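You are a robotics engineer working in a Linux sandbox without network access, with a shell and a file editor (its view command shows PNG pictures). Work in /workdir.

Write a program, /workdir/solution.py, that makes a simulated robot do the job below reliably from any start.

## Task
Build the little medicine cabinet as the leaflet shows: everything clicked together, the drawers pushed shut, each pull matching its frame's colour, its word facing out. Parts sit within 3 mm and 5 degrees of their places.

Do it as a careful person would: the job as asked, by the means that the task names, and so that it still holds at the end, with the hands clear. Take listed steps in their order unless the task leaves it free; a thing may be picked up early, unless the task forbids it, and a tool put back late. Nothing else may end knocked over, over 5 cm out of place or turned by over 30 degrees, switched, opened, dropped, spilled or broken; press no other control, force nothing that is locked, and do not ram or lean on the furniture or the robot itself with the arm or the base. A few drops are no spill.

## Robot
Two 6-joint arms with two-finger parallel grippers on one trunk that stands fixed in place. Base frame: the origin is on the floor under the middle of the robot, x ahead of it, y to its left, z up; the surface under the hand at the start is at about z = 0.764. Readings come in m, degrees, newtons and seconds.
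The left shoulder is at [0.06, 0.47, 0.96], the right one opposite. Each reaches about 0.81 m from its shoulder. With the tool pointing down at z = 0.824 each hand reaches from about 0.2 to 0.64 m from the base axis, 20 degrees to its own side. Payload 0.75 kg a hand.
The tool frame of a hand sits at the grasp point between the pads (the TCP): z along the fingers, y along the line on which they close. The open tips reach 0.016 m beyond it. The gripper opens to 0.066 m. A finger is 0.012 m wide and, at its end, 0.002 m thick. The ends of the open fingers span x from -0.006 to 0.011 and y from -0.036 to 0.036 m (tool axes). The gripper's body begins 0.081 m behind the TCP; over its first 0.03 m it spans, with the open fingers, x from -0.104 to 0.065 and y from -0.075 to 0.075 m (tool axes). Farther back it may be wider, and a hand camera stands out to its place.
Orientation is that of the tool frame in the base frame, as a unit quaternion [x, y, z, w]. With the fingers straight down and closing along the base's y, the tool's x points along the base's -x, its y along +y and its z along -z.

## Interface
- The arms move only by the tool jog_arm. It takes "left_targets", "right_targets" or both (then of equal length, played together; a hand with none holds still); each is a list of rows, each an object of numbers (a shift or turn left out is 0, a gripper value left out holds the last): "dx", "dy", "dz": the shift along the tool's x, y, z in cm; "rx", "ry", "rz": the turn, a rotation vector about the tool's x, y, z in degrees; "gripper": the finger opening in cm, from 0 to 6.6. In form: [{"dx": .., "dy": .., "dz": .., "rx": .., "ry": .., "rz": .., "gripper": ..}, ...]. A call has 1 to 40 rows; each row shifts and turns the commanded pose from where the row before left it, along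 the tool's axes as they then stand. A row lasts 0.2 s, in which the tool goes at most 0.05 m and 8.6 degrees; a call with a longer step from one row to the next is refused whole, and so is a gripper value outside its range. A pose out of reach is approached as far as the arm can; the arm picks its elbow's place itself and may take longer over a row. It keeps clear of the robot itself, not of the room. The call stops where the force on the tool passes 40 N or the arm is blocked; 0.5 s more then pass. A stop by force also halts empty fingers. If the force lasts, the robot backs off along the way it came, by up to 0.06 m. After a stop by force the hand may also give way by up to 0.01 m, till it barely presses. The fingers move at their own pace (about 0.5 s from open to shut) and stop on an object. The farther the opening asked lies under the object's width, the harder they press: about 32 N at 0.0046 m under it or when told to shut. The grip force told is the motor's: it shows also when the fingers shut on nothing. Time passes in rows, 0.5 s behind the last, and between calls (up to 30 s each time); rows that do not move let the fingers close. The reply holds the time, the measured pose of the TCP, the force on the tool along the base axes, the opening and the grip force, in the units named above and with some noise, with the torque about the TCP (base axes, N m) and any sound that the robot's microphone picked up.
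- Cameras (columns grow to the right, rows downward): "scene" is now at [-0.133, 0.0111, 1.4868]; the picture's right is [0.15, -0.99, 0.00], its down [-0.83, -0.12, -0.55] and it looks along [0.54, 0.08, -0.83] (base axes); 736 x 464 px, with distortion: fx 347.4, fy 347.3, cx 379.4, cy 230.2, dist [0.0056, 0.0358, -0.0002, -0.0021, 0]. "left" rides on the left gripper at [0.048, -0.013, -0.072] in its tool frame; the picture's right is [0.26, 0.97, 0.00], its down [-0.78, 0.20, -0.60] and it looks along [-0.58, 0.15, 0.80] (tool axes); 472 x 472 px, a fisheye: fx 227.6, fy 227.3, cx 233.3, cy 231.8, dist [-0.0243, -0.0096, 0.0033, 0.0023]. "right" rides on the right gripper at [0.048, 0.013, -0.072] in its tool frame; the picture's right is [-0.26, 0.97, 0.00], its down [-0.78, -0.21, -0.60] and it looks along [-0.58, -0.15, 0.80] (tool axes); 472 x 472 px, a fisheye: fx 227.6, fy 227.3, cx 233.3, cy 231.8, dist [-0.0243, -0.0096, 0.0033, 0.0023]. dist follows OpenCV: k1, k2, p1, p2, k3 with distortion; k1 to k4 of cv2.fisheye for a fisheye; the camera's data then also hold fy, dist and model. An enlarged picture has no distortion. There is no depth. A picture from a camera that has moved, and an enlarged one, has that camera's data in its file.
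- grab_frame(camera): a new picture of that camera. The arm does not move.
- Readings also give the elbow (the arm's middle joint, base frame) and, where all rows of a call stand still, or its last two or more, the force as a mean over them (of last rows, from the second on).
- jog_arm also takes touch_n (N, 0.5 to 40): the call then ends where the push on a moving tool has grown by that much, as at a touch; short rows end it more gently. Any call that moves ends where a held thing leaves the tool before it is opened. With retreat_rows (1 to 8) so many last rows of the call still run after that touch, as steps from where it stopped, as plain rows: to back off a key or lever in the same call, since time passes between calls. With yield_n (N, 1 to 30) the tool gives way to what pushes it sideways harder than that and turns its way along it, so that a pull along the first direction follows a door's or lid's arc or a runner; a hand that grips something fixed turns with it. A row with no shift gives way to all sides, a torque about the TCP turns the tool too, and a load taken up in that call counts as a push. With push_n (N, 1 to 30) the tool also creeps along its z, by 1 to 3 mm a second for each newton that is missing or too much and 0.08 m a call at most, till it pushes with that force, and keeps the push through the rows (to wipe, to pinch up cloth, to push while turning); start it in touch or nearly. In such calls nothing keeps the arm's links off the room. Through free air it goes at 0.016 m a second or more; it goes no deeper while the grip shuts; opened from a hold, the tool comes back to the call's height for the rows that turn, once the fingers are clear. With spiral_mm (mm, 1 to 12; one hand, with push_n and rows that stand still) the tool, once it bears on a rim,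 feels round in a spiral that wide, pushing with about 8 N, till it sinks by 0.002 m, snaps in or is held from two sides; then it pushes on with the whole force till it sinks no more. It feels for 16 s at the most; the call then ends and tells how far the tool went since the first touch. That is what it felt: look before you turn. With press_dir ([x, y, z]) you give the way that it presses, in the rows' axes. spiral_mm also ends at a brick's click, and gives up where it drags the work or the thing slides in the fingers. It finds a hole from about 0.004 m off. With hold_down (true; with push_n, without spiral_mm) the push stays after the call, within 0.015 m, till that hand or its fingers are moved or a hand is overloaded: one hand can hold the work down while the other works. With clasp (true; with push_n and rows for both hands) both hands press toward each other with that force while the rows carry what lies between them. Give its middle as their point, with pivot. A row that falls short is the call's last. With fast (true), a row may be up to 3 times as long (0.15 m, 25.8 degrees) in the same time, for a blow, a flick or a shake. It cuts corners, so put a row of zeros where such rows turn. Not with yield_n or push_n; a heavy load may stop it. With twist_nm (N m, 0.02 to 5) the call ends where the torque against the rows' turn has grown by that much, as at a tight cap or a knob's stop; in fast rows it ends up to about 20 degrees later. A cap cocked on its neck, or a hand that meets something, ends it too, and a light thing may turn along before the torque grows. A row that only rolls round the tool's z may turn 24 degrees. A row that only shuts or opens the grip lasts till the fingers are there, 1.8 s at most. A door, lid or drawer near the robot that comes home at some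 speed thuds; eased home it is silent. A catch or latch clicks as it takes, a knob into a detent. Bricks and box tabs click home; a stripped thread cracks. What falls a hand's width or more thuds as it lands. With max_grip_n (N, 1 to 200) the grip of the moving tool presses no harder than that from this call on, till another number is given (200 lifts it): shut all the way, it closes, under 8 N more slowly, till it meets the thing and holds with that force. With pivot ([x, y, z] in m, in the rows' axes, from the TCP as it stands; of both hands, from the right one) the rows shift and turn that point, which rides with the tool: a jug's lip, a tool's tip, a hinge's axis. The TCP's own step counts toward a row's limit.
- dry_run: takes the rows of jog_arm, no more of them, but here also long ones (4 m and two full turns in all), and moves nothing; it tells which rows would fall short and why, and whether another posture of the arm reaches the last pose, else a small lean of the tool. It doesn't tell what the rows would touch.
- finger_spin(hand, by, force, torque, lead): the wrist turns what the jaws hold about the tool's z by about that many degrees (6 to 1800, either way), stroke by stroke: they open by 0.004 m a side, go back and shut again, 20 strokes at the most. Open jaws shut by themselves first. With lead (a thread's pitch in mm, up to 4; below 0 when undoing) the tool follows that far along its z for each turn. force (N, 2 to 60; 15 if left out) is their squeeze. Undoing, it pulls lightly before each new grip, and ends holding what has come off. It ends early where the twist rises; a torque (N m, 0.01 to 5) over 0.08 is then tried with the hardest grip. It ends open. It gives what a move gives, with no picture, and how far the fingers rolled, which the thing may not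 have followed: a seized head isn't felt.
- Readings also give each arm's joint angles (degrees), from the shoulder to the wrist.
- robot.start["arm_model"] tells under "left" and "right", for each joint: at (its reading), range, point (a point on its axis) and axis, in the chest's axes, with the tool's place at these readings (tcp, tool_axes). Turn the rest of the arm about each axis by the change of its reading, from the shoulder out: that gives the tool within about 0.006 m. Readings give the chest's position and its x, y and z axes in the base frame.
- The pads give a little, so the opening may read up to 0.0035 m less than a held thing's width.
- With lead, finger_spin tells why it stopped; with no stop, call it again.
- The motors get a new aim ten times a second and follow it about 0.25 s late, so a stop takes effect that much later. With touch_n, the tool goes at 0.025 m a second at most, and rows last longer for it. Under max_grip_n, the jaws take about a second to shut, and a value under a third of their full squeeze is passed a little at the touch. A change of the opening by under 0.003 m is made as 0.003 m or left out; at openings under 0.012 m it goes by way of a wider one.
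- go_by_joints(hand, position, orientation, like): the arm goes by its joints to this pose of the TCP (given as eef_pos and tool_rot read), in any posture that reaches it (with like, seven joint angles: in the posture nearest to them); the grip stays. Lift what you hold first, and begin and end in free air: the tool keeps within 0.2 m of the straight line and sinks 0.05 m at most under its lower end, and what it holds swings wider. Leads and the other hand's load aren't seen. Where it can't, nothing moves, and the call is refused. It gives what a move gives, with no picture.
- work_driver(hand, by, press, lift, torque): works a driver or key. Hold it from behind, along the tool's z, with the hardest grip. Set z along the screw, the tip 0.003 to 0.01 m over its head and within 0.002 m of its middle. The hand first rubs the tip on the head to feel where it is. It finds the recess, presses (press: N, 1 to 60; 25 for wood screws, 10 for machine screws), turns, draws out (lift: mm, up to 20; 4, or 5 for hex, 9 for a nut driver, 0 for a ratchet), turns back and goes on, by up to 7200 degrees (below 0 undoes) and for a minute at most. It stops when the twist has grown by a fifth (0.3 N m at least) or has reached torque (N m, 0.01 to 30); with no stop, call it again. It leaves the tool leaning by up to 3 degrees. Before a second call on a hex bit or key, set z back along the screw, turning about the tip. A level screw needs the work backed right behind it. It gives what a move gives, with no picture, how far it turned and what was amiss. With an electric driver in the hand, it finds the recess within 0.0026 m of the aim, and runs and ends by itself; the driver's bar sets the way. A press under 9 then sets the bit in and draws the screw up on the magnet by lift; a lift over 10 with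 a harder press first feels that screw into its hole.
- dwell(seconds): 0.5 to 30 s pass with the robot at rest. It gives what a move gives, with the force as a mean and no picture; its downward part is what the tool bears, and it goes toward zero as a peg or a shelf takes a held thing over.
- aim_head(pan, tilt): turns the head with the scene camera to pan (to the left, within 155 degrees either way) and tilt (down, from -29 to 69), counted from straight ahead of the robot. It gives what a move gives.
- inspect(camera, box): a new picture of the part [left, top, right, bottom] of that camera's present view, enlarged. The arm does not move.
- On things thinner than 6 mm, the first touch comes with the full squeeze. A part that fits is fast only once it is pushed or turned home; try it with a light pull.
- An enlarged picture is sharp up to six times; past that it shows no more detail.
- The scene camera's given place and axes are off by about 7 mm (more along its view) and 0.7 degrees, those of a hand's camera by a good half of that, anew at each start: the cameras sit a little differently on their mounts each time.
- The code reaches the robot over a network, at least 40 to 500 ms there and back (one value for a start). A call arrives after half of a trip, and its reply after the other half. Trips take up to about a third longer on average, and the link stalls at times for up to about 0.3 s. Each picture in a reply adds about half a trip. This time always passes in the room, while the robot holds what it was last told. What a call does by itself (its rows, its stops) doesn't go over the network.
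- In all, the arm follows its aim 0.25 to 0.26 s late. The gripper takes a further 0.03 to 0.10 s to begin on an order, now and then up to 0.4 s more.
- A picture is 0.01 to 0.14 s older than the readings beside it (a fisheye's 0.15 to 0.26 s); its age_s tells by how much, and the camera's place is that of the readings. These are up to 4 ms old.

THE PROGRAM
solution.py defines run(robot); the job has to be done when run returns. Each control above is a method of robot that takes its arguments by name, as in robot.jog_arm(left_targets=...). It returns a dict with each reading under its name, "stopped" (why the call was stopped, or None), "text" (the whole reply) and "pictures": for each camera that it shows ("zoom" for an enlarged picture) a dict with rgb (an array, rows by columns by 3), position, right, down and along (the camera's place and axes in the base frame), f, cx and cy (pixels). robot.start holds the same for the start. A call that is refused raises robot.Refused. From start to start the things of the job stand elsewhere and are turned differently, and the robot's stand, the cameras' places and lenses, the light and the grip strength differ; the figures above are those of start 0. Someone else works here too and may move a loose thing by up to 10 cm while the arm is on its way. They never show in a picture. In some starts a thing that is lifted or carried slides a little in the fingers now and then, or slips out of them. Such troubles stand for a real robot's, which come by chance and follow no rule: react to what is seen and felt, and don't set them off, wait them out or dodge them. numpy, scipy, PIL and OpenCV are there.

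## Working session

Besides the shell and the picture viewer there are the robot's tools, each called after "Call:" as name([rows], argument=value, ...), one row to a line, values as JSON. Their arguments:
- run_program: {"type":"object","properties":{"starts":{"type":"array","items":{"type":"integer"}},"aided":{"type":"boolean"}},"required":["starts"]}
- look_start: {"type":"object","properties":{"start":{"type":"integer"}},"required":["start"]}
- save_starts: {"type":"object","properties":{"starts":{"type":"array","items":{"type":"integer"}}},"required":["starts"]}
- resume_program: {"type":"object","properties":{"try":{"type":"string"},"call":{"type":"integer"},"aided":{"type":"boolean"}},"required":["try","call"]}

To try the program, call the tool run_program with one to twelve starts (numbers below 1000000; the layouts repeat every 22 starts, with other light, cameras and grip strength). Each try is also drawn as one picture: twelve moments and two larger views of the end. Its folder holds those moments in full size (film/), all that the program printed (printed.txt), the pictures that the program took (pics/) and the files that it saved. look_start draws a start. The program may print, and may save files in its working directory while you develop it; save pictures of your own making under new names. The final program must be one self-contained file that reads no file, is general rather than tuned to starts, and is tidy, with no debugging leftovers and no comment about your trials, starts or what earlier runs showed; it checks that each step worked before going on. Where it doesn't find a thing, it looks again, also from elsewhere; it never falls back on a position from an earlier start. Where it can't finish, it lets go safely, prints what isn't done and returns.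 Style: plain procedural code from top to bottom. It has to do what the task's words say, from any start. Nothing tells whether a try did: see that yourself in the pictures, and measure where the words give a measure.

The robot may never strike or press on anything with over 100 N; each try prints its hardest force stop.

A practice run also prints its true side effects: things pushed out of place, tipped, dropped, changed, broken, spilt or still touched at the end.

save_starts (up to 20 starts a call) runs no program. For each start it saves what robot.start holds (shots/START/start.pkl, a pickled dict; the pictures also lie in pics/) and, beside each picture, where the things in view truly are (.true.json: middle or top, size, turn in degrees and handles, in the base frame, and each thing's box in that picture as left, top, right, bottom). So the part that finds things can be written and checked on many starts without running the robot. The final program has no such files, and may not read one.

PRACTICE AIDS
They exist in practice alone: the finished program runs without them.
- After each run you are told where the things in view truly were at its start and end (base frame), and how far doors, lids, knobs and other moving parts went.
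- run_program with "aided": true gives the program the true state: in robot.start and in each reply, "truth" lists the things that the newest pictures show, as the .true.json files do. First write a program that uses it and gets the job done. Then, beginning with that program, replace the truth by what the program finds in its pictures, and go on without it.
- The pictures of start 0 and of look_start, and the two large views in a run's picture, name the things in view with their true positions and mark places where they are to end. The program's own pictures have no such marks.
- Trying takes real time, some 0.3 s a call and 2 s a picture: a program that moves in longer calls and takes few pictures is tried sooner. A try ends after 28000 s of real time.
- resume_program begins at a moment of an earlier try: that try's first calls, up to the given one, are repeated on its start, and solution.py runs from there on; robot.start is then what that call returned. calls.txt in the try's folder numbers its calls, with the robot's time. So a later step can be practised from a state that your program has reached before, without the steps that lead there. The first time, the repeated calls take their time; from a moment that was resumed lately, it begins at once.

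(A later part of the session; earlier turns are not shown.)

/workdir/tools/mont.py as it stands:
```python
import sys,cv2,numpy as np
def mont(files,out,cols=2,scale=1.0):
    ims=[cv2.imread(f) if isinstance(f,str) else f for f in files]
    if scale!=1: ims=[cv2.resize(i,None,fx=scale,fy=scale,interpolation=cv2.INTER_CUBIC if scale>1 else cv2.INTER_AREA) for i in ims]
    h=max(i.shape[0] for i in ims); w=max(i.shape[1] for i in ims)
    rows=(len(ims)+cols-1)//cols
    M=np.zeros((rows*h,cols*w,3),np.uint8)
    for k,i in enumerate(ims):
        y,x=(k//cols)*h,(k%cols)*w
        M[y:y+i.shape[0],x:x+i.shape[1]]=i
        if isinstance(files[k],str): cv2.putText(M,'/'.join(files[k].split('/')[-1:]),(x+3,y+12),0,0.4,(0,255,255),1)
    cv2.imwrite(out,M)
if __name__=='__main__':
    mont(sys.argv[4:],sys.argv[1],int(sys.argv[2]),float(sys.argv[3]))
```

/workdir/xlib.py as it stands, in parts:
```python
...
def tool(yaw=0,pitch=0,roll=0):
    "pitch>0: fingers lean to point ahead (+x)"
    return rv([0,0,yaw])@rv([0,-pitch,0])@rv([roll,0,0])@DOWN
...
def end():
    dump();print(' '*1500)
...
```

View /workdir/out/a.png

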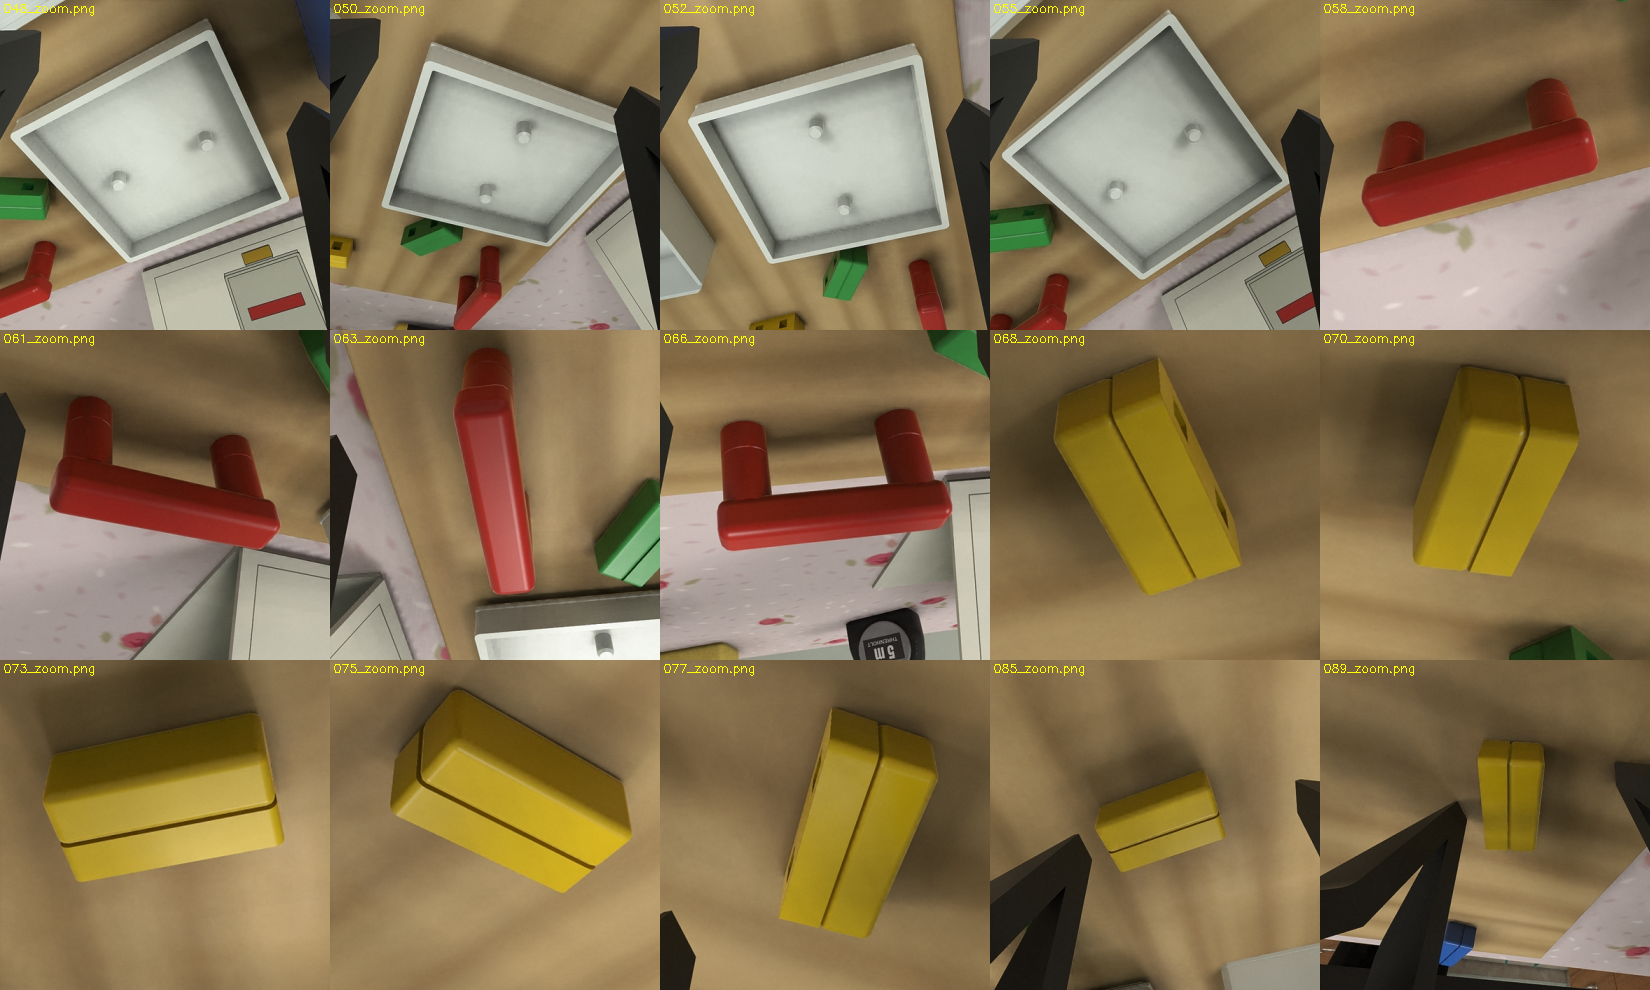

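```bash
cd /workdir
mkdir -p src; cat > src/a_geom.py <<'E'
import cv2
import numpy as np
from scipy.spatial import ConvexHull
from scipy.spatial.transform import Rotation

# Lengths are in mm and angles in degrees; poses are 4 x 4 matrices.
X, Y, Z = np.eye(3)
inv = np.linalg.inv
norm = np.linalg.norm


# ---------------------------------------------------------------- poses

def turn(vector):
    return Rotation.from_rotvec(vector, degrees=True).as_matrix()


def turn_vector(matrix):
    return Rotation.from_matrix(matrix[:3, :3]).as_rotvec(degrees=True)


def pose(position=(0, 0, 0), rotation=np.eye(3)):
    result = np.eye(4)
    result[:3, :3] = rotation
    result[:3, 3] = position
    return result


def shift(x=0, y=0, z=0):
    return pose((x, y, z))


def spin(vector):
    return pose(rotation=turn(vector))


def apply(frame, points):
    return np.asarray(points, float) @ frame[:3, :3].T + frame[:3, 3]


def unit(vectors):
    return vectors / np.maximum(norm(vectors, axis=-1, keepdims=True), 1e-12)


def gap_between(a, b):
    """Shift and turn that lead from pose a to pose b, along a's axes."""
    step = inv(a) @ b
    return np.r_[step[:3, 3], turn_vector(step)]


def heading(frame):
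    return np.degrees(np.arctan2(frame[1, 0] - frame[0, 1], frame[0, 0] + frame[1, 1]))

E
cat > src/b_shapes.py <<'E'

# ---------------------------------------------------------------- shapes of the parts
# A part's x points to the cabinet's back, its y to the left and its z up.

def block(x, y, z):
    return [(a, b, c) for a in x for b in y for c in z]


def post(y, rings, x=0.0):
    angles = np.radians(np.arange(0, 360, 18))
    return [(x + r * np.cos(a), y + r * np.sin(a), z) for r, z in rings for a in angles]


def make_shape(colour, pieces, spacing):
    """Convex pieces (corners, edge radius) -> their planes, and samples of the outer edges."""
    solids, samples = [], []
    for corners, radius in pieces:
        hull = ConvexHull(np.array(corners, float))
        planes = hull.equations
        solids.append(np.unique(planes.round(5) + 0.0, axis=0))
        for face, neighbours in enumerate(hull.neighbors):
            for k, other in enumerate(neighbours):
                if other < face or planes[face, :3] @ planes[other, :3] > 0.9999:
                    continue
                a, b = hull.points[np.delete(hull.simplices[face], k)]
                count = max(1, round(norm(b - a) / spacing))
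                for s in (np.arange(count) + 0.5) / count:
                    samples.append(np.r_[a + s * (b - a), unit(b - a), planes[face, :3], planes[other, :3], radius])
    samples = np.array(samples)
    point, along, first = samples[:, 0:3], samples[:, 3:6], samples[:, 6:9]
    angles = np.radians(np.arange(7.5, 360, 15))[:, None, None]
    ring = np.cos(angles) * first + np.sin(angles) * np.cross(along, first)
    probes = point + 0.1 * ring
    filled = np.any([(probes @ s[:, :3].T + s[:, 3] < 0).all(-1) for s in solids], axis=0)
    count = filled.sum(0)
    smooth = (first * samples[:, 9:12]).sum(1) > 0.9
    keep = (count < 22) & ((count != 12) | smooth)
    samples[count >= 12, 12] = 0
    outward = unit((ring * ~filled[..., None]).sum(0))
    samples = np.c_[samples, outward, smooth][keep]
    return {"solids": solids, "colours": [colour] * len(solids), "edges": samples,
            "corners": np.concatenate([np.array(corners, float) for corners, _ in pieces])}


def frame_shape(colour):
    """Origin: the middle of the rim."""
    pieces = [(block((-58, 58), (side * 52, side * 56), (-47, 0)), 0.6) for side in (-1, 1)]
    pieces += [(block((54, 58), (-52, 52), (-47, 0)), 0.6),
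               (block((-58, -54), (-52, 52), (-4, 0)), 0.6),
               (block((-58, 58), (-56, 56), (-50, -47)), 0.6),
               (block((-53.5, 53.5), (-51.5, 51.5), (-55, -50)), 0.6)]
    return make_shape(colour, pieces, 4)


def top_shape():
    """Origin: the middle of the face that rests on the upper frame."""
    pieces = [(block((-58, 58), (side * 52, side * 56), (3, 16)), 0.6) for side in (-1, 1)]
    pieces += [(block((side * 54, side * 58), (-52, 52), (3, 16)), 0.6) for side in (-1, 1)]
    pieces += [(block((-58, 58), (-56, 56), (0, 3)), 0.6)]
    pieces += [(post(side * 28, [(3.5, 3), (3.5, 10), (2.7, 11)]), 0) for side in (-1, 1)]
    return make_shape("white", pieces, 4)


def drawer_shape():
    """Origin: the middle of the front's lower edge, on its inner face."""
    pieces = [(block((-3, 0), (-55, 55), (0, 42)), 0.6),
              (block((-23, -3), (-21, 21), (0, 3)), 0.6),
              (block((0, 110), (-50, 50), (0, 3)), 0),
              (block((107, 110), (-47, 47), (3, 38)), 0)]
    pieces += [(block((0, 110), (side * 47, side * 50), (3, 38)), 0) for side in (-1, 1)]
    pieces += [(post(side * 12, [(3, 3), (3, 10), (2.2, 11)], -13), 0) for side in (-1, 1)]
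    return make_shape("white", pieces, 4)


def handle_shape():
    """Origin: between the feet."""
    pieces = [(block((-8, 8), (-38, 38), (28, 42)), 3)]
    pieces += [(post(side * 28, [(7.5, 0), (7.5, 28)]), 0) for side in (-1, 1)]
    return make_shape("red", pieces, 2)


def pull_shape(colour):
    """Origin: between the holes."""
    return make_shape(colour, [(block((-8, 8), (-21, 21), (0, 21)), 1.0)], 1.2)

E
cat > src/c_see.py <<'E'

# ---------------------------------------------------------------- pictures

def camera_pose(picture):
    axes = np.c_[picture["right"], picture["down"], picture["along"]]
    return pose(np.array(picture["position"]) * 1000, Rotation.from_matrix(axes).as_matrix())


def project(picture, points):
    """Pixels of points given in the camera's frame."""
    x, y, z = np.moveaxis(np.asarray(points, float), -1, 0)
    if picture.get("model") == "fisheye":
        k = picture["dist"]
        r = np.maximum(np.hypot(x, y), 1e-9)
        t = np.arctan2(r, z)
        s = np.minimum(t, 1.3) ** 2
        scale = t * (1 + s * (k[0] + s * (k[1] + s * (k[2] + s * k[3])))) / r
        a, b = x * scale, y * scale
    else:
        a, b = x / np.maximum(z, 1), y / np.maximum(z, 1)
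        if "dist" in picture:
            k = picture["dist"]
            s = a * a + b * b
            scale = 1 + s * (k[0] + s * (k[1] + s * k[4]))
            a, b = (a * scale + 2 * k[2] * a * b + k[3] * (s + 2 * a * a),
                    b * scale + k[2] * (s + 2 * b * b) + 2 * k[3] * a * b)
    return np.stack([picture["cx"] + picture["f"] * a, picture["cy"] + picture.get("fy", picture["f"]) * b], -1)


def sample(image, pixels):
    grid = pixels.astype(np.float32).reshape(len(pixels), -1, 2)
    values = cv2.remap(image, grid, None, cv2.INTER_LINEAR, borderMode=cv2.BORDER_REPLICATE)
    return values.reshape(pixels.shape[:-1] + image.shape[2:])


def first_hit(solids, eye, points):
    """For rays from the eye through the points: where they first meet a solid (1 = at the point), and which."""
    rays = points - eye
    nearest, which = np.full(len(points), np.inf), np.full(len(points), -1)
    for index, planes in enumerate(solids):
        slope = rays @ planes[:, :3].T
        where = -(planes[:, :3] @ eye + planes[:, 3]) / np.where(np.abs(slope) < 1e-9, 1e-9, slope)
        enter = np.where(slope < 0, where, -np.inf).max(1)
        leave = np.where(slope >= 0, where, np.inf).min(1)
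        hit = (enter < leave) & (enter > 0) & (enter < nearest)
        nearest[hit], which[hit] = enter[hit], index
    return nearest, which


def visible_edges(shape, place, screens=()):
    """Edge samples seen from the camera: points, directions, and the piece to either side of each."""
    eye = inv(place)[:3, 3]
    edges = shape["edges"]
    point, along, first, second = (edges[:, i:i + 3] for i in (0, 3, 6, 9))
    radius, outward, smooth = edges[:, 12:13], edges[:, 13:16], edges[:, 16] > 0
    ray = unit(point - eye)
    outline = (first * ray).sum(1) * (second * ray).sum(1) < 0
    across = unit(np.cross(along, ray))
    across *= np.sign((across * outward).sum(1, keepdims=True) + 1e-9)
    keep = (outline | ~smooth) & (np.abs((along * ray).sum(1)) < 0.97)
    keep &= first_hit(shape["solids"], eye, point + 0.15 * outward)[0] > 1
    for other, other_place in screens:
        to_other = inv(other_place) @ place
        keep &= first_hit(other["solids"], apply(to_other, eye), apply(to_other, point + outward))[0] > 1
    rounded = point + radius * (np.where(outline[:, None], across, unit(first + second)) - first - second)
    inner = first_hit(shape["solids"], eye, (point - 0.6 * across)[keep])[1]
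    outer = first_hit(shape["solids"], eye, (point + 0.6 * across)[keep])[1]
    return rounded[keep], along[keep], across[keep], inner, outer, np.flatnonzero(keep)

E
cat > tools/dv.py <<'E'
import sys,glob,pickle,json,os
sys.path.insert(0,'/workdir/tools')
from mont import mont
def load(*names):
    g={}
    for f in sorted(glob.glob('/workdir/src/*.py')):
        if not names or os.path.basename(f)[0] in names: exec(compile(open(f).read(),f,'exec'),g)
    return g
E
python3 - <<'E'
import sys;sys.path.insert(0,'tools')
from dv import *
globals().update(load())
L=pickle.load(open('runs/007_start0/log.pkl','rb'))
ims=[]
place={'blue':(frame_shape('blue'),shift(445,220,829)),'drawer':(drawer_shape(),shift(296.5,370,773)),'top':(top_shape(),shift(505,70,778)),'handle':(handle_shape(),shift(540,-70,773))}
for r in L:
    if r['tag'] in place and len(ims)<100:
        p=r['pictures']['zoom'];sh,W=place[r['tag']];P=inv(camera_pose(p))@W
        im=p['rgb'][...,::-1].copy()
        pts=visible_edges(sh,P)[0]
        for u in project(p,apply(P,pts)): cv2.circle(im,(int(u[0]),int(u[1])),1,(0,0,255),-1)
        ims.append(im[:,:472] if im.shape[1]==472 else im[:,132:604])
mont([ims[i] for i in (0,1,5,6,7,8,9,11)],'out/a.png',4,0.9)
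E
```

```text
(no output)
```

View /workdir/out/a.png

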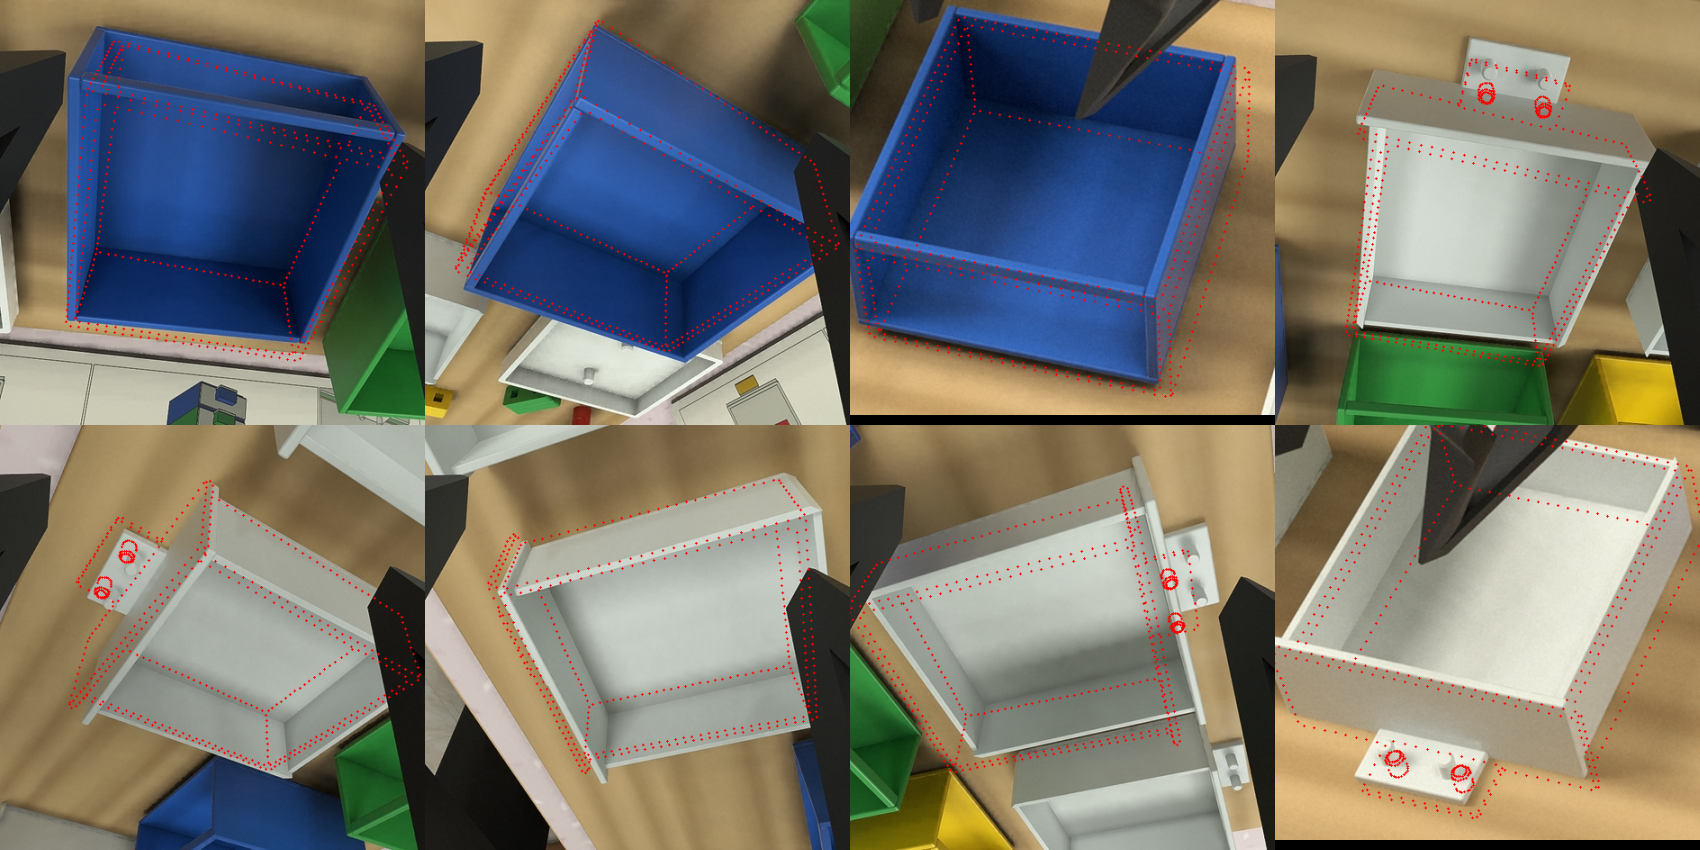

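```bash
cd /workdir; python3 - <<'E'
import sys;sys.path.insert(0,'tools')
from dv import *
globals().update(load())
rows={}
for s in list(range(20))+list(range(22,42)):
    d=pickle.load(open(f'shots/{s}/start.pkl','rb'))
    tr=json.load(open(f'shots/{s}/pics/000_scene.true.json'))['things']
    b=np.array([t for t in tr if t['name']=='blue drawer frame'][0]['centre'])*1000
    for c in('scene','left'):
        p=d['pictures'][c];C=inv(camera_pose(p))
        for n,off in dict(blue=(10,0,-10),green=(65,150,-5),yellow=(65,295,-5),white=(-90,150,-10),wood=(-130,20,-28)).items():
            u=project(p,apply(C,b+off)).round().astype(int)
            if not(5<u[0]<p['rgb'].shape[1]-5 and 5<u[1]<p['rgb'].shape[0]-5):continue
            px=np.median(p['rgb'][u[1]-3:u[1]+4,u[0]-3:u[0]+4].reshape(-1,3),0)
            if px.max()<60 and px.max()-px.min()<20: continue
            h=cv2.cvtColor(np.float32(px[None,None]/255),cv2.COLOR_RGB2HSV)[0,0]
            rows.setdefault((c,n),[]).append([h[0],h[1]*100,h[2]*255,*(100*np.log((px[[0,2]]+5)/(px[1]+5)))])
for k,v in rows.items():
    v=np.array(v);print(k,len(v),' | '.join(n+' '+' '.join('%.0f'%x for x in np.percentile(v[:,i],[0,10,50,90,100])) for i,n in enumerate(['H','S','V','r/g','b/g'])))
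E
```

```text
('scene', 'blue') 40 H 217 218 219 220 222 | S 72 74 76 78 80 | V 84 94 130 148 205 | r/g -78 -72 -67 -63 -56 | b/g 59 60 66 70 73
('scene', 'green') 40 H 119 123 126 129 131 | S 60 62 64 66 67 | V 59 78 99 123 160 | r/g -102 -99 -94 -90 -83 | b/g -89 -84 -80 -74 -71
('scene', 'yellow') 40 H 42 44 47 48 52 | S 88 89 92 94 95 | V 77 120 167 189 240 | r/g 13 18 22 28 30 | b/g -230 -214 -196 -181 -177
('scene', 'white') 40 H 22 41 95 186 218 | S 2 3 5 9 14 | V 127 147 182 211 244 | r/g -9 -5 -2 2 6 | b/g -9 -7 -4 1 3
('scene', 'wood') 40 H 31 34 36 39 43 | S 35 40 45 48 51 | V 122 139 166 191 216 | r/g 10 15 18 22 28 | b/g -44 -41 -37 -32 -31
('left', 'blue') 37 H 50 219 220 222 223 | S 10 63 71 74 77 | V 60 90 131 177 223 | r/g -67 -61 -55 -35 2 | b/g -8 53 61 65 69
('left', 'green') 40 H 119 122 126 129 132 | S 57 60 62 64 66 | V 67 78 118 141 171 | r/g -95 -94 -90 -83 -80 | b/g -86 -81 -76 -71 -67
('left', 'yellow') 20 H 43 44 46 48 49 | S 79 85 88 90 92 | V 90 102 162 205 217 | r/g 17 18 21 26 29 | b/g -201 -187 -164 -149 -123
('left', 'white') 40 H 30 42 110 186 210 | S 1 2 4 10 14 | V 125 164 198 232 255 | r/g -7 -5 -2 1 5 | b/g -10 -8 -3 0 4
('left', 'wood') 40 H 31 33 36 40 41 | S 32 38 41 46 50 | V 110 153 178 201 250 | r/g 11 14 17 22 26 | b/g -41 -39 -34 -30 -26
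```

```bash
cd /workdir; cat >> src/c_see.py <<'E'

def ramp(values, low, high):
    return np.clip((values - low) / (high - low), 0, 1)


def colour_maps(picture):
    """How much each pixel looks like each colour of the kit, like the black hand, and its tones for edge finding."""
    if "maps" not in picture:
        rgb = cv2.GaussianBlur(picture["rgb"].astype(np.float32), (0, 0), 0.8)
        logs = np.log(rgb + 5)
        a, b = logs[..., 0] - logs[..., 1], logs[..., 2] - logs[..., 1]
        bright = rgb.max(2)
        grey = ramp(np.abs(a), 0.3, 0.15) * ramp(np.abs(b), 0.35, 0.2)
        picture["maps"] = {
            "blue": ramp(b - a, 0.3, 0.6) * ramp(b, 0.1, 0.3),
            "green": ramp(a, -0.15, -0.4) * ramp(b, -0.15, -0.35),
            "yellow": ramp(b, -0.7, -1.0) * ramp(a, -0.15, 0) * ramp(a, 0.6, 0.45),
            "red": ramp(a, 0.45, 0.8) * ramp(b, 0.45, 0.25),
            "white": ramp(a - b, 0.42, 0.28) * ramp(b, 0.45, 0.25) * ramp(a, -0.4, -0.2) * ramp(bright, 45, 70),
            "black": grey * ramp(bright, 65, 50),
            "tones": np.dstack([np.log(rgb.mean(2) + 20), 0.5 * a, 0.5 * b])}
    return picture["maps"]


def edge_evidence(picture, shape, place, screens, reach):
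    """For each edge sample: how its pixel moves with the pose, and the evidence of an edge across it."""
    maps = colour_maps(picture)
    points, along, across, inner, outer, index = visible_edges(shape, place, screens)
    seen = apply(place, points)
    pixel = project(picture, seen)
    moves = np.stack([project(picture, seen + 0.1 * axis) - pixel for axis in place[:3, :3].T], -1) * 10
    tangent = unit(np.einsum("nij,nj->ni", moves, along))
    normal = tangent[:, ::-1] * (1, -1)
    normal *= np.sign(np.einsum("ni,nij,nj->n", normal, moves, across))[:, None]
    slope = np.einsum("ni,nij->nj", normal, moves)
    slopes = np.c_[slope, np.radians(np.cross(points - shape["corners"].mean(0), slope))]
    height, width = picture["rgb"].shape[:2]
    keep = (pixel > 3).all(1) & (pixel < (width - 4, height - 4)).all(1) & (seen[:, 2] > 10) & (inner >= 0)
    if keep.sum() < 12:
        return None
    pixel, tangent, normal, inner, outer = (v[keep] for v in (pixel, tangent, normal, inner, outer))
    offsets = np.arange(-reach - 3, reach + 4)
    line = pixel[:, None] + offsets[:, None] * normal[:, None]
    strips = [sample(maps["tones"], line + step * tangent[:, None]) for step in (-3, 0, 3)]
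    tones = np.mean(strips, axis=0)
    rise = norm(tones[:, 2:] - tones[:, :-2], axis=2) / 2
    slant = norm(strips[2] - strips[0], axis=2)[:, 1:-1] / 6
    rise = np.maximum(rise - 1.5 * slant, 0)
    crest = np.clip(rise / np.maximum(cv2.dilate(rise, np.ones((1, 5), np.uint8)), 1e-6), 0, 1) ** 4
    evidence = (crest * rise ** 2 / (rise ** 2 + 0.012 ** 2) * (0.6 + 0.4 * np.tanh(rise / 0.06)))[:, 2:-2]
    colours = np.array(shape["colours"] + ["none"])
    free = 1 - sample(maps["black"], line)
    for colour in set(shape["colours"]):
        member = sample(maps[colour], line)
        inside, outside = colours[inner] == colour, colours[outer] == colour
        evidence[inside] *= 0.1 + 0.9 * member[inside, :-6]
        evidence[outside] *= 0.1 + 0.9 * member[outside, 6:]
        rim = inside & (outer < 0)
        evidence[rim] *= 1 - 0.6 * member[rim, 6:]
    clear = free[:, :-6] * free[:, 6:]
    evidence *= np.where((outer < 0)[:, None], 0.3 + 0.7 * clear, clear)
    return slopes[keep], evidence, clear[:, reach], pixel, normal, index[keep]


def fit_shape(picture, shape, guess, spread, screens=(), trust=None):
    """Pose of a shape in the camera's frame from its edges.

    spread: how far the guess may be off, as (mm, degrees) or per axis of the shape.
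    Returns the pose, the share of its edges that were found, and the error's covariance.
    """
    spread = np.repeat(spread, 6 // len(spread)).astype(float)
    middle = pose(shape["corners"].mean(0))
    place, share, hessian = guess, 0.0, np.diag(spread ** -2)
    scale = picture["f"] / max(norm((guess @ middle)[:3, 3]), 60)
    size = norm(np.ptp(shape["corners"], axis=0)) / 2
    width = (spread[:3].max() + np.radians(spread[3:].max()) * size * 0.5) * scale
    prior = np.diag((spread if trust is None else np.repeat(trust, 6 // len(trust))) ** -2.0)
    random = np.random.default_rng(0)
    for stage in (1, 0.4, 0.15, 0, 0):
        reach = int(np.clip(2 * stage * width, 7, 110))
        found = edge_evidence(picture, shape, place, screens, reach)
        if found is None:
            return guess, 0.0, np.diag(spread ** 2)
        slopes, evidence, clear = found[:3]
        offsets = np.arange(-reach, reach + 1)
        drift = gap_between(guess @ middle, place @ middle)
        rows = np.arange(len(slopes))
        steps = np.zeros((1, 6))
        blur = max(stage * width / 6, 1.0)
        if stage * width > 2:
            table = cv2.GaussianBlur(cv2.dilate(evidence, np.ones((1, 2 * int(blur / 2) + 1), np.uint8)),
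                                     (2 * int(2 * blur) + 1, 1), blur / 1.5)
            tries = random.normal(size=(2500, 6)) * spread * stage * random.uniform(0.2, 1, (2500, 1))
            columns = np.clip(np.rint(tries @ slopes.T).astype(int), -reach, reach) + reach
            steps = np.r_[steps, tries[np.argsort(-table[rows, columns].sum(1))[:7]]]
        best = None
        for step in steps:
            for sigma in np.geomspace(1.5 * blur, max(blur / 3, 1.0), 7):
                expected = slopes @ step
                weight = evidence * np.exp(-0.5 * ((offsets - expected[:, None]) / sigma) ** 2)
                total = weight.sum(1)
                target = (weight @ offsets) / np.maximum(total, 1e-9)
                weighted = slopes.T * (total / (total + 0.3)) / (4 + sigma ** 2)
                matrix = weighted @ slopes + prior
                step = step + np.linalg.solve(matrix, 1.5 * weighted @ (target - expected) - prior @ (drift + step))
            score = weight.max(1).sum() - 2 * (drift + step) @ prior @ (drift + step)
            if best is None or score > best[0]:
                best = score, step, matrix, weight.max(1)
        _, step, hessian, support = best
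        place = place @ middle @ pose(step[:3], turn(step[3:])) @ inv(middle)
        share = (support > 0.2).sum() / max(clear.sum(), 0.35 * len(clear))
    return place, share, inv(hessian)

E
cat >> tools/dv.py <<'E'
import numpy as np,cv2
def draw(g,p,sh,P,screens=(),im=None,z=1):
    if im is None:
        im=np.ascontiguousarray(p['rgb'][...,::-1]).copy()
        if z!=1: im=cv2.resize(im,None,fx=z,fy=z,interpolation=cv2.INTER_CUBIC)
    f=g['edge_evidence'](p,sh,P,screens,3)
    if f is None: return im
    for u,e in zip(f[3],f[1]):
        u=(u+0.5)*z-0.5
        cv2.circle(im,(int(round(u[0]*8)),int(round(u[1]*8))),7,(255,0,255) if e[2:5].max()>0.2 else (0,0,0),-1,cv2.LINE_AA,3)
    return im
def sq(im): return im if im.shape[1]<=im.shape[0] else im[:,(im.shape[1]-im.shape[0])//2:(im.shape[1]+im.shape[0])//2]
E
cat > tools/shapefit.py <<'E'
import sys,time;sys.path.insert(0,'tools')
from dv import *
g=load();globals().update(g)
L=pickle.load(open('runs/007_start0/log.pkl','rb'))
place={'blue':(frame_shape('blue'),shift(445,220,829)),'green':(frame_shape('green'),shift(505,370,828)),'drawer':(drawer_shape(),shift(296.5,370,773)),'top':(top_shape(),shift(505,70,778)),'handle':(handle_shape(),shift(540,-70,773)),
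 'pull':(pull_shape('yellow'),shift(414,-82,781)@spin([0,0,6-90+180])@spin([0,-90,0])@shift(0,0,-10.5))}
for tag in sys.argv[1:]:
  ims=[];sh,W=place[tag];data={}
  E=sh['edges']
  for r in L:
    if r['tag']==tag:
        p=r['pictures']['zoom'];P0=inv(camera_pose(p))@W
        t=time.time();P,share,cov=fit_shape(p,sh,P0,(10,3));
        print(tag,'share %.2f'%share,'%.2fs'%(time.time()-t),np.round(gap_between(W,camera_pose(p)@P),1),np.round(np.sqrt(np.diag(cov)),2))
        ims.append(sq(draw(g,p,sh,P)))
        R=10
        sl,ev,cl,px,nr,idx=edge_evidence(p,sh,P,(),R)
        o=np.arange(-R,R+1);w=ev*np.exp(-0.5*(o/4)**2);k=w.argmax(1)
        for i,j in enumerate(idx):
            if ev[i,k[i]]>0.25 and 0<k[i]<2*R:
                ww=ev[i,k[i]-1:k[i]+2];off=ww@o[k[i]-1:k[i]+2]/ww.sum()
                a=E[j,3:6];ax=np.abs(a).argmax()
                if abs(a[ax])<0.97 or E[j,16]: continue
                key=('xyz'[ax],)+tuple(np.round(np.delete(E[j,:3],ax),1))
                data.setdefault(key,[]).append(np.r_[np.delete(sl[i,:3],ax),off])
  out=[]
  for key,v in sorted(data.items()):
    v=np.array(v)
    if len(v)<12: continue
    s=norm(v[:,:2],axis=1,keepdims=True);v=v/s;w=np.ones(len(v))
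    for it in range(10):
        H=(v[:,:2].T*w)@v[:,:2]+0.5*np.eye(2);d=np.linalg.solve(H,(v[:,:2].T*w)@v[:,2]);w=1/(1+((v[:,:2]@d-v[:,2])/0.2)**2)
    if norm(d)>0.3: out.append('%s(%g,%g)%+.1f%+.1f n%d'%(*key,*d,w.sum()))
  print('; '.join(out))
  mont(ims[:6],f'out/{tag}.png',3,1)
E
python3 tools/shapefit.py blue drawer
```

```text
blue share 0.85 0.22s [-7.3 -2.8 -0.2 -1.7  0.6  2.9] [0.12 0.07 0.17 0.17 0.11 0.09]
blue share 0.90 0.20s [ 2.2  5.   5.5 -2.2  0.1  3.3] [0.09 0.2  0.2  0.12 0.12 0.08]
blue share 0.94 0.21s [ 5.5  0.1  6.  -2.   0.2  2.7] [0.07 0.13 0.17 0.12 0.17 0.09]
blue share 0.87 0.20s [-8.7 -6.2 -0.1 -1.8  0.8  3. ] [0.09 0.15 0.19 0.12 0.18 0.11]
blue share 0.99 0.26s [-6.2 -0.1  4.9 -1.1  0.4  2. ] [0.1  0.07 0.21 0.2  0.21 0.09]
blue share 0.73 0.28s [ 4.3  6.3 -0.  -0.  -0.8 -0.1] [0.56 0.24 0.7  0.14 0.1  0.08]
x(-52,-47)-0.2+1.1 n77; x(52,-47)+0.3-0.0 n72; y(-58,-4)-0.1-1.2 n49; y(-54,-4)+0.0-0.6 n38; y(-54,0)-0.1+0.4 n98; y(54,0)+0.1-0.5 n116; z(-58,52)+0.3-0.0 n15; z(54,52)+0.2-0.3 n29
drawer share 0.60 0.27s [-12.   -2.9   4.   -1.6   0.2   3.4] [0.18 0.11 0.3  0.25 0.14 0.1 ]
drawer share 0.69 0.23s [ 4.4  1.2  4.4 -3.6 -0.2  2.7] [0.14 0.28 0.34 0.17 0.14 0.11]
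drawer share 0.84 0.18s [ 7.2 -2.1  5.  -3.1 -1.   3.2] [0.12 0.19 0.27 0.15 0.24 0.13]
drawer share 0.63 0.23s [-10.7 -10.2  -0.6   0.3   1.5   3.8] [0.08 0.22 0.32 0.17 0.17 0.1 ]
drawer share 0.58 0.20s [-5.5 -5.2  7.4 -0.3  0.4  2.3] [0.09 0.1  0.36 0.31 0.19 0.09]
drawer share 0.55 0.26s [-0.7  2.3  7.3  1.1 -0.4  0.1] [0.58 0.47 0.97 0.17 0.14 0.11]
x(-47,3)-0.6+0.2 n63; x(-47,38)-0.1-0.3 n83; x(-21,0)+1.1+0.1 n8; x(-21,3)+0.8+0.5 n13; x(21,3)-1.1+0.2 n13; x(47,3)+0.1+0.4 n54; x(50,0)+0.3-0.3 n36; y(-23,0)+0.6+0.0 n15; y(-23,3)+0.6+0.5 n24; y(-15.9,10)-0.2+0.3 n5; y(-10.9,11)+0.4-0.1 n4; y(0,3)+0.3+0.4 n21; y(107,3)+0.1-0.5 n32; y(107,38)-0.6-1.3 n5; y(110,38)-0.2-0.7 n13; z(-3,-55)-0.3+0.8 n28; z(-3,55)-0.1-0.6 n20; z(0,-55)+0.4+0.5 n10; z(0,55)+0.1-0.7 n7; z(107,-47)+0.2-0.4 n17; z(107,47)-0.2+0.9 n12; z(110,-50)-0.7+1.3 n7
```

View /workdir/out/drawer.png

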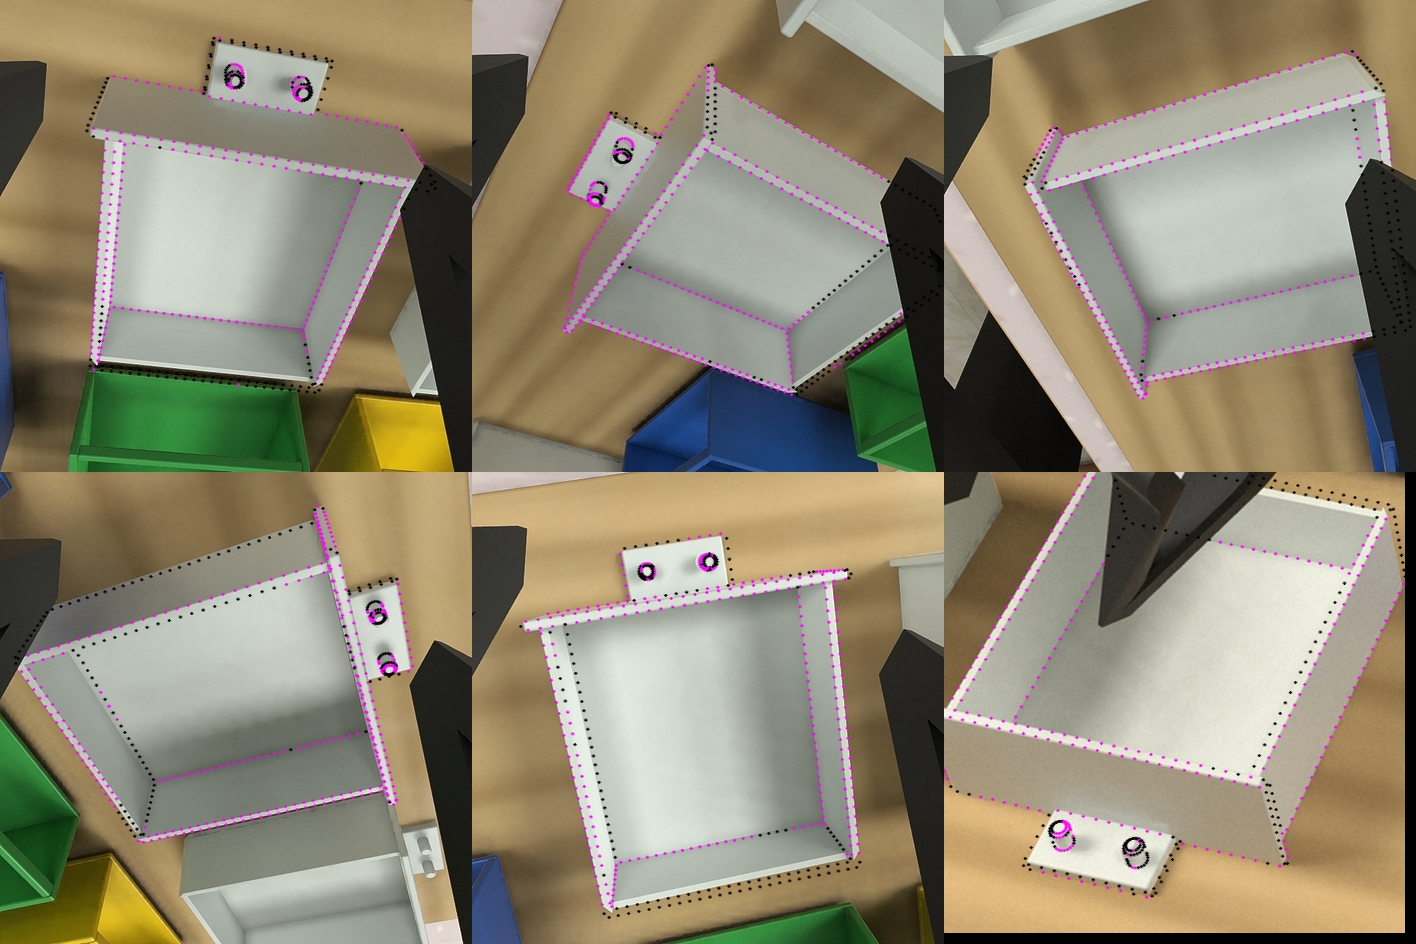

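```bash
cd /workdir; cat > src/d_arm.py <<'E'

# ---------------------------------------------------------------- the arms' geometry

UPPER_ARM, UPPER_ARM_BEND, FOREARM, HAND_LENGTH = 305.85, 11.23, 300.0, 199.7
LOW = np.array([-170, -100, 15, -170, -100, -168])
HIGH = np.array([170, 68, 170, 170, 122, 168])
SHOULDER = {"left": np.array([60.0, 470, 960]), "right": np.array([60.0, -470, 960])}


def about(axis, degrees):
    c, s = np.cos(np.radians(degrees)), np.sin(np.radians(degrees))
    return np.array([[c, 0, s], [0, 1, 0], [-s, 0, c]] if axis == "y" else [[c, -s, 0], [s, c, 0], [0, 0, 1]])


def arm_points(hand, q):
    """Elbow, wrist and the tool's pose at these joint angles."""
    base = about("z", q[0])
    elbow = SHOULDER[hand] + base @ about("y", q[1] + UPPER_ARM_BEND)[:, 2] * UPPER_ARM
    forearm = base @ about("y", q[1] + q[2])
    wrist = elbow + forearm[:, 2] * FOREARM
    axes = forearm @ about("z", q[3]) @ about("y", q[4]) @ about("z", q[5])
    return elbow, wrist, pose(wrist + axes[:, 2] * HAND_LENGTH, axes)


def tool_at(hand, q):
    return arm_points(hand, q)[2]


def joints_for(hand, tool, near=None):
    """Joint angles for a tool pose (the wrist bent the way nearest to `near`), or None if it is too far."""
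    x, y, z = tool[:3, 3] - tool[:3, 2] * HAND_LENGTH - SHOULDER[hand]
    reach = np.sqrt(x * x + y * y + z * z)
    bend = (reach ** 2 - UPPER_ARM ** 2 - FOREARM ** 2) / (2 * UPPER_ARM * FOREARM)
    if abs(bend) > 1:
        return None
    bend = np.arccos(bend)
    lift = np.arctan2(np.hypot(x, y), z) - np.arctan2(FOREARM * np.sin(bend), UPPER_ARM + FOREARM * np.cos(bend))
    arm = np.degrees([np.arctan2(y, x), lift, bend]) + (0, -UPPER_ARM_BEND, UPPER_ARM_BEND)
    m = (about("z", arm[0]) @ about("y", arm[1] + arm[2])).T @ tool[:3, :3]
    wrist = np.degrees([np.arctan2(m[1, 2], m[0, 2]), np.arccos(np.clip(m[2, 2], -1, 1)), np.arctan2(m[2, 1], -m[2, 0])])
    if near is None:
        return np.r_[arm, wrist]
    options = [near[3:] + (w - near[3:] + 180) % 360 - 180 for w in (wrist, wrist * (1, -1, 1) + (180, 0, 180))]
    return np.r_[arm, min(options, key=lambda w: np.abs(w - near[3:]).sum())]

E
python3 - <<'E'
import sys;sys.path.insert(0,'tools')
from dv import *
globals().update(load())
np.set_printoptions(precision=2,suppress=True,linewidth=150)
L=pickle.load(open('runs/005_start0/log.pkl','rb'))
h='left';sg=np.array([-1,1,1,-1,1,-1])
for r in L[4:50:2]:
    M=pose(np.array(r[h+'_eef_pos'])*1000,Rotation.from_quat(r[h+'_tool_rot']).as_matrix())
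    C=r['cmd'][h].copy();C[:3,3]*=1000
    q=np.delete(r[h+'_joint angles'],2)*sg
    print(joints_for(h,C),joints_for(h,M)-joints_for(h,C),joints_for(h,M)-q)
for run in('006','007'):
  L=pickle.load(open(f'runs/{run}_start0/log.pkl','rb'))
  for h,sg in(('left',sg),('right',1)):
    D=[]
    for r in L[:62]:
        if h+'_eef_pos' not in r: continue
        M=pose(np.array(r[h+'_eef_pos'])*1000,Rotation.from_quat(r[h+'_tool_rot']).as_matrix())
        C=r['cmd'][h].copy();C[:3,3]*=1000
        q=np.delete(r[h+'_joint angles'],2)*sg
        if joints_for(h,C) is not None: D.append(np.r_[joints_for(h,M,q)-joints_for(h,C,q),joints_for(h,M,q)-q])
    print(run,h);print(np.percentile(D,[5,50,95],axis=0))
E
```

```text
[-38.    13.91  99.09   0.    67.01 -38.  ] [-0.07 -0.61  1.14  0.16  0.02  0.09] [ 0.03 -0.    0.03 -0.04  0.02 -0.01]
[-37.78  14.16  98.46  -0.77  66.98 -37.26] [-0.37  0.08  0.1   0.92  0.03 -0.61] [-0.05  0.04  0.07  0.05  0.01 -0.27]
[-37.45  14.1   98.58  -0.92  67.11 -37.22] [-0.25  0.13  0.43  0.57 -0.3  -0.35] [-0.01  0.03  0.01  0.05 -0.1  -0.17]
[-37.12  14.65  97.77  -0.92  67.37 -36.88] [-0.13 -0.42  1.    0.47 -0.4  -0.19] [ 0.06  0.03 -0.03 -0.05 -0.03  0.03]
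[-36.78  15.2   96.94  -0.92  67.65 -36.55] [-0.1  -0.37  0.71  0.62 -0.34 -0.21] [ 0.02  0.03 -0.04  0.1   0.   -0.07]
[-37.12  14.65  97.77  -0.92  67.37 -36.88] [ 0.29  0.32 -0.27  0.47  0.14  0.11] [ 0.07 -0.03  0.1  -0.05 -0.09  0.03]
[-37.45  14.1   98.58  -0.92  67.11 -37.22] [ 0.07  0.88 -0.48  0.54  0.27 -0.02] [ 0.01 -0.02  0.    0.02 -0.03 -0.04]
[-37.8   13.55  99.39  -0.92  66.84 -37.56] [ 0.06  1.35 -0.62  0.58  0.26 -0.05] [-0.04 -0.01  0.07  0.06 -0.09 -0.1 ]
[-38.15  13.01 100.18  -0.92  66.59 -37.9 ] [ 0.09  1.21 -0.59  0.58  0.38 -0.02] [-0.06 -0.08  0.09  0.06 -0.13 -0.02]
[-37.7   12.58 100.8   -0.92  66.4  -37.45] [-0.23  1.19 -0.48  0.58  0.29 -0.34] [-0.03 -0.03  0.01  0.06 -0.11 -0.09]
[-37.24  12.16 101.4   -0.93  66.23 -36.99] [-0.24  1.15 -0.52  0.59  0.36 -0.35] [-0.08  0.01  0.08  0.07 -0.02 -0.14]
[-37.24  12.16 101.4   -0.93  66.23 -36.99] [-0.09  0.9  -0.24  0.59  0.33 -0.21] [-0.03 -0.04 -0.04  0.07  0.05 -0.1 ]
[-37.7   12.58 100.8   -0.92  66.4  -37.45] [ 0.06  0.43  0.4   0.66  0.07 -0.09] [-0.04  0.01 -0.    0.14 -0.02 -0.14]
[-38.15  13.01 100.18  -0.92  66.59 -37.9 ] [ 0.03  0.03  0.43  0.59 -0.04 -0.08] [-0.01  0.03  0.01  0.07 -0.05 -0.08]
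[-38.6   13.43  99.56  -0.92  66.78 -38.36] [ 0.2  -0.18  0.47  0.47 -0.09  0.02] [ 0.    0.05  0.03 -0.05 -0.11 -0.04]
[-38.82  13.5   99.04  -0.91  67.22 -38.58] [ 0.18 -0.05  0.56  0.5   0.   -0.01] [ 0.06 -0.04  0.   -0.01  0.03 -0.09]
[-38.82  13.22  98.63  -0.91  67.92 -38.6 ] [ 0.14  0.24  0.62  0.52 -0.18 -0.05] [ 0.02 -0.04  0.04  0.01 -0.06 -0.04]
[-38.82  12.95  98.2   -0.9   68.62 -38.61] [ 0.11  0.52  0.63  0.63 -0.23 -0.12] [-0.01 -0.04  0.03  0.13 -0.01 -0.12]
[-38.82  12.95  98.2   -0.9   68.62 -38.61] [ 0.12  0.46  0.25  0.63  0.2  -0.11] [ 0.   -0.09  0.06  0.13 -0.08 -0.11]
[-38.82  13.22  98.63  -0.91  67.92 -38.6 ] [ 0.03  0.26 -0.25  0.5   0.52 -0.15] [ 0.01  0.08 -0.03 -0.01  0.03 -0.05]
[-38.82  13.5   99.04  -0.91  67.22 -38.58] [ 0.03 -0.04 -0.61  0.59  0.34 -0.19] [ 0.02 -0.03  0.03  0.07 -0.04 -0.07]
[-38.82  13.8   99.44  -0.92  66.53 -38.57] [ 0.02 -0.26 -0.37  0.59  0.32 -0.21] [ 0.   -0.06  0.07  0.07 -0.05 -0.08]
[-38.82  14.1   99.83  -0.92  65.84 -38.56] [-0.02 -0.21 -0.44  0.59  0.35 -0.25] [-0.03 -0.01 -0.01  0.07 -0.01 -0.12]
006 left
[[-0.44 -0.39 -0.83  0.09 -0.38 -0.51 -0.07 -0.08 -0.13 -0.02 -0.17 -0.19]
 [-0.24 -0.02 -0.06  0.5  -0.01 -0.31  0.02  0.02 -0.01  0.05  0.02 -0.05]
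 [-0.04  1.43  0.41  0.8   0.64  0.13  0.05  0.07  0.13  0.09  0.1   0.05]]
006 right
[[ -0.65  -9.74  -0.35   0.48 -14.16  -1.12  -0.01  -0.07  -0.    -0.13  -0.14  -0.02]
 [ -0.31   0.45  -0.08   0.57  -0.31  -0.13   0.02  -0.01   0.02  -0.03  -0.07   0.08]
 [ -0.24   0.68   3.85   7.3   -0.25  -0.11   0.09   0.05   0.1    0.03   0.08   0.12]]
007 left
[[  -0.55   -0.45   -0.61   -0.22   -0.32   -0.8   -85.72   -0.06   -0.12  -20.14   -0.11 -149.01]
 [  -0.08    0.2     0.      0.43   -0.08   -0.49  -45.92    0.02   -0.02    0.82   -0.01  -41.2 ]
 [   0.24    0.92    0.73    0.7     0.4     0.19    0.34    0.12    0.07    2.25    0.12  167.88]]
007 right
[[-0.42 -0.84 -0.43  0.17 -0.61 -0.22 -0.04 -0.08 -0.04 -0.13 -0.15 -0.  ]
 [-0.32  0.12  0.02  0.58 -0.3  -0.16  0.02 -0.01  0.03 -0.03 -0.02  0.08]
 [ 0.14  1.06  0.94  0.7   0.11  0.31  0.09  0.05  0.1   0.06  0.06  0.15]]
```

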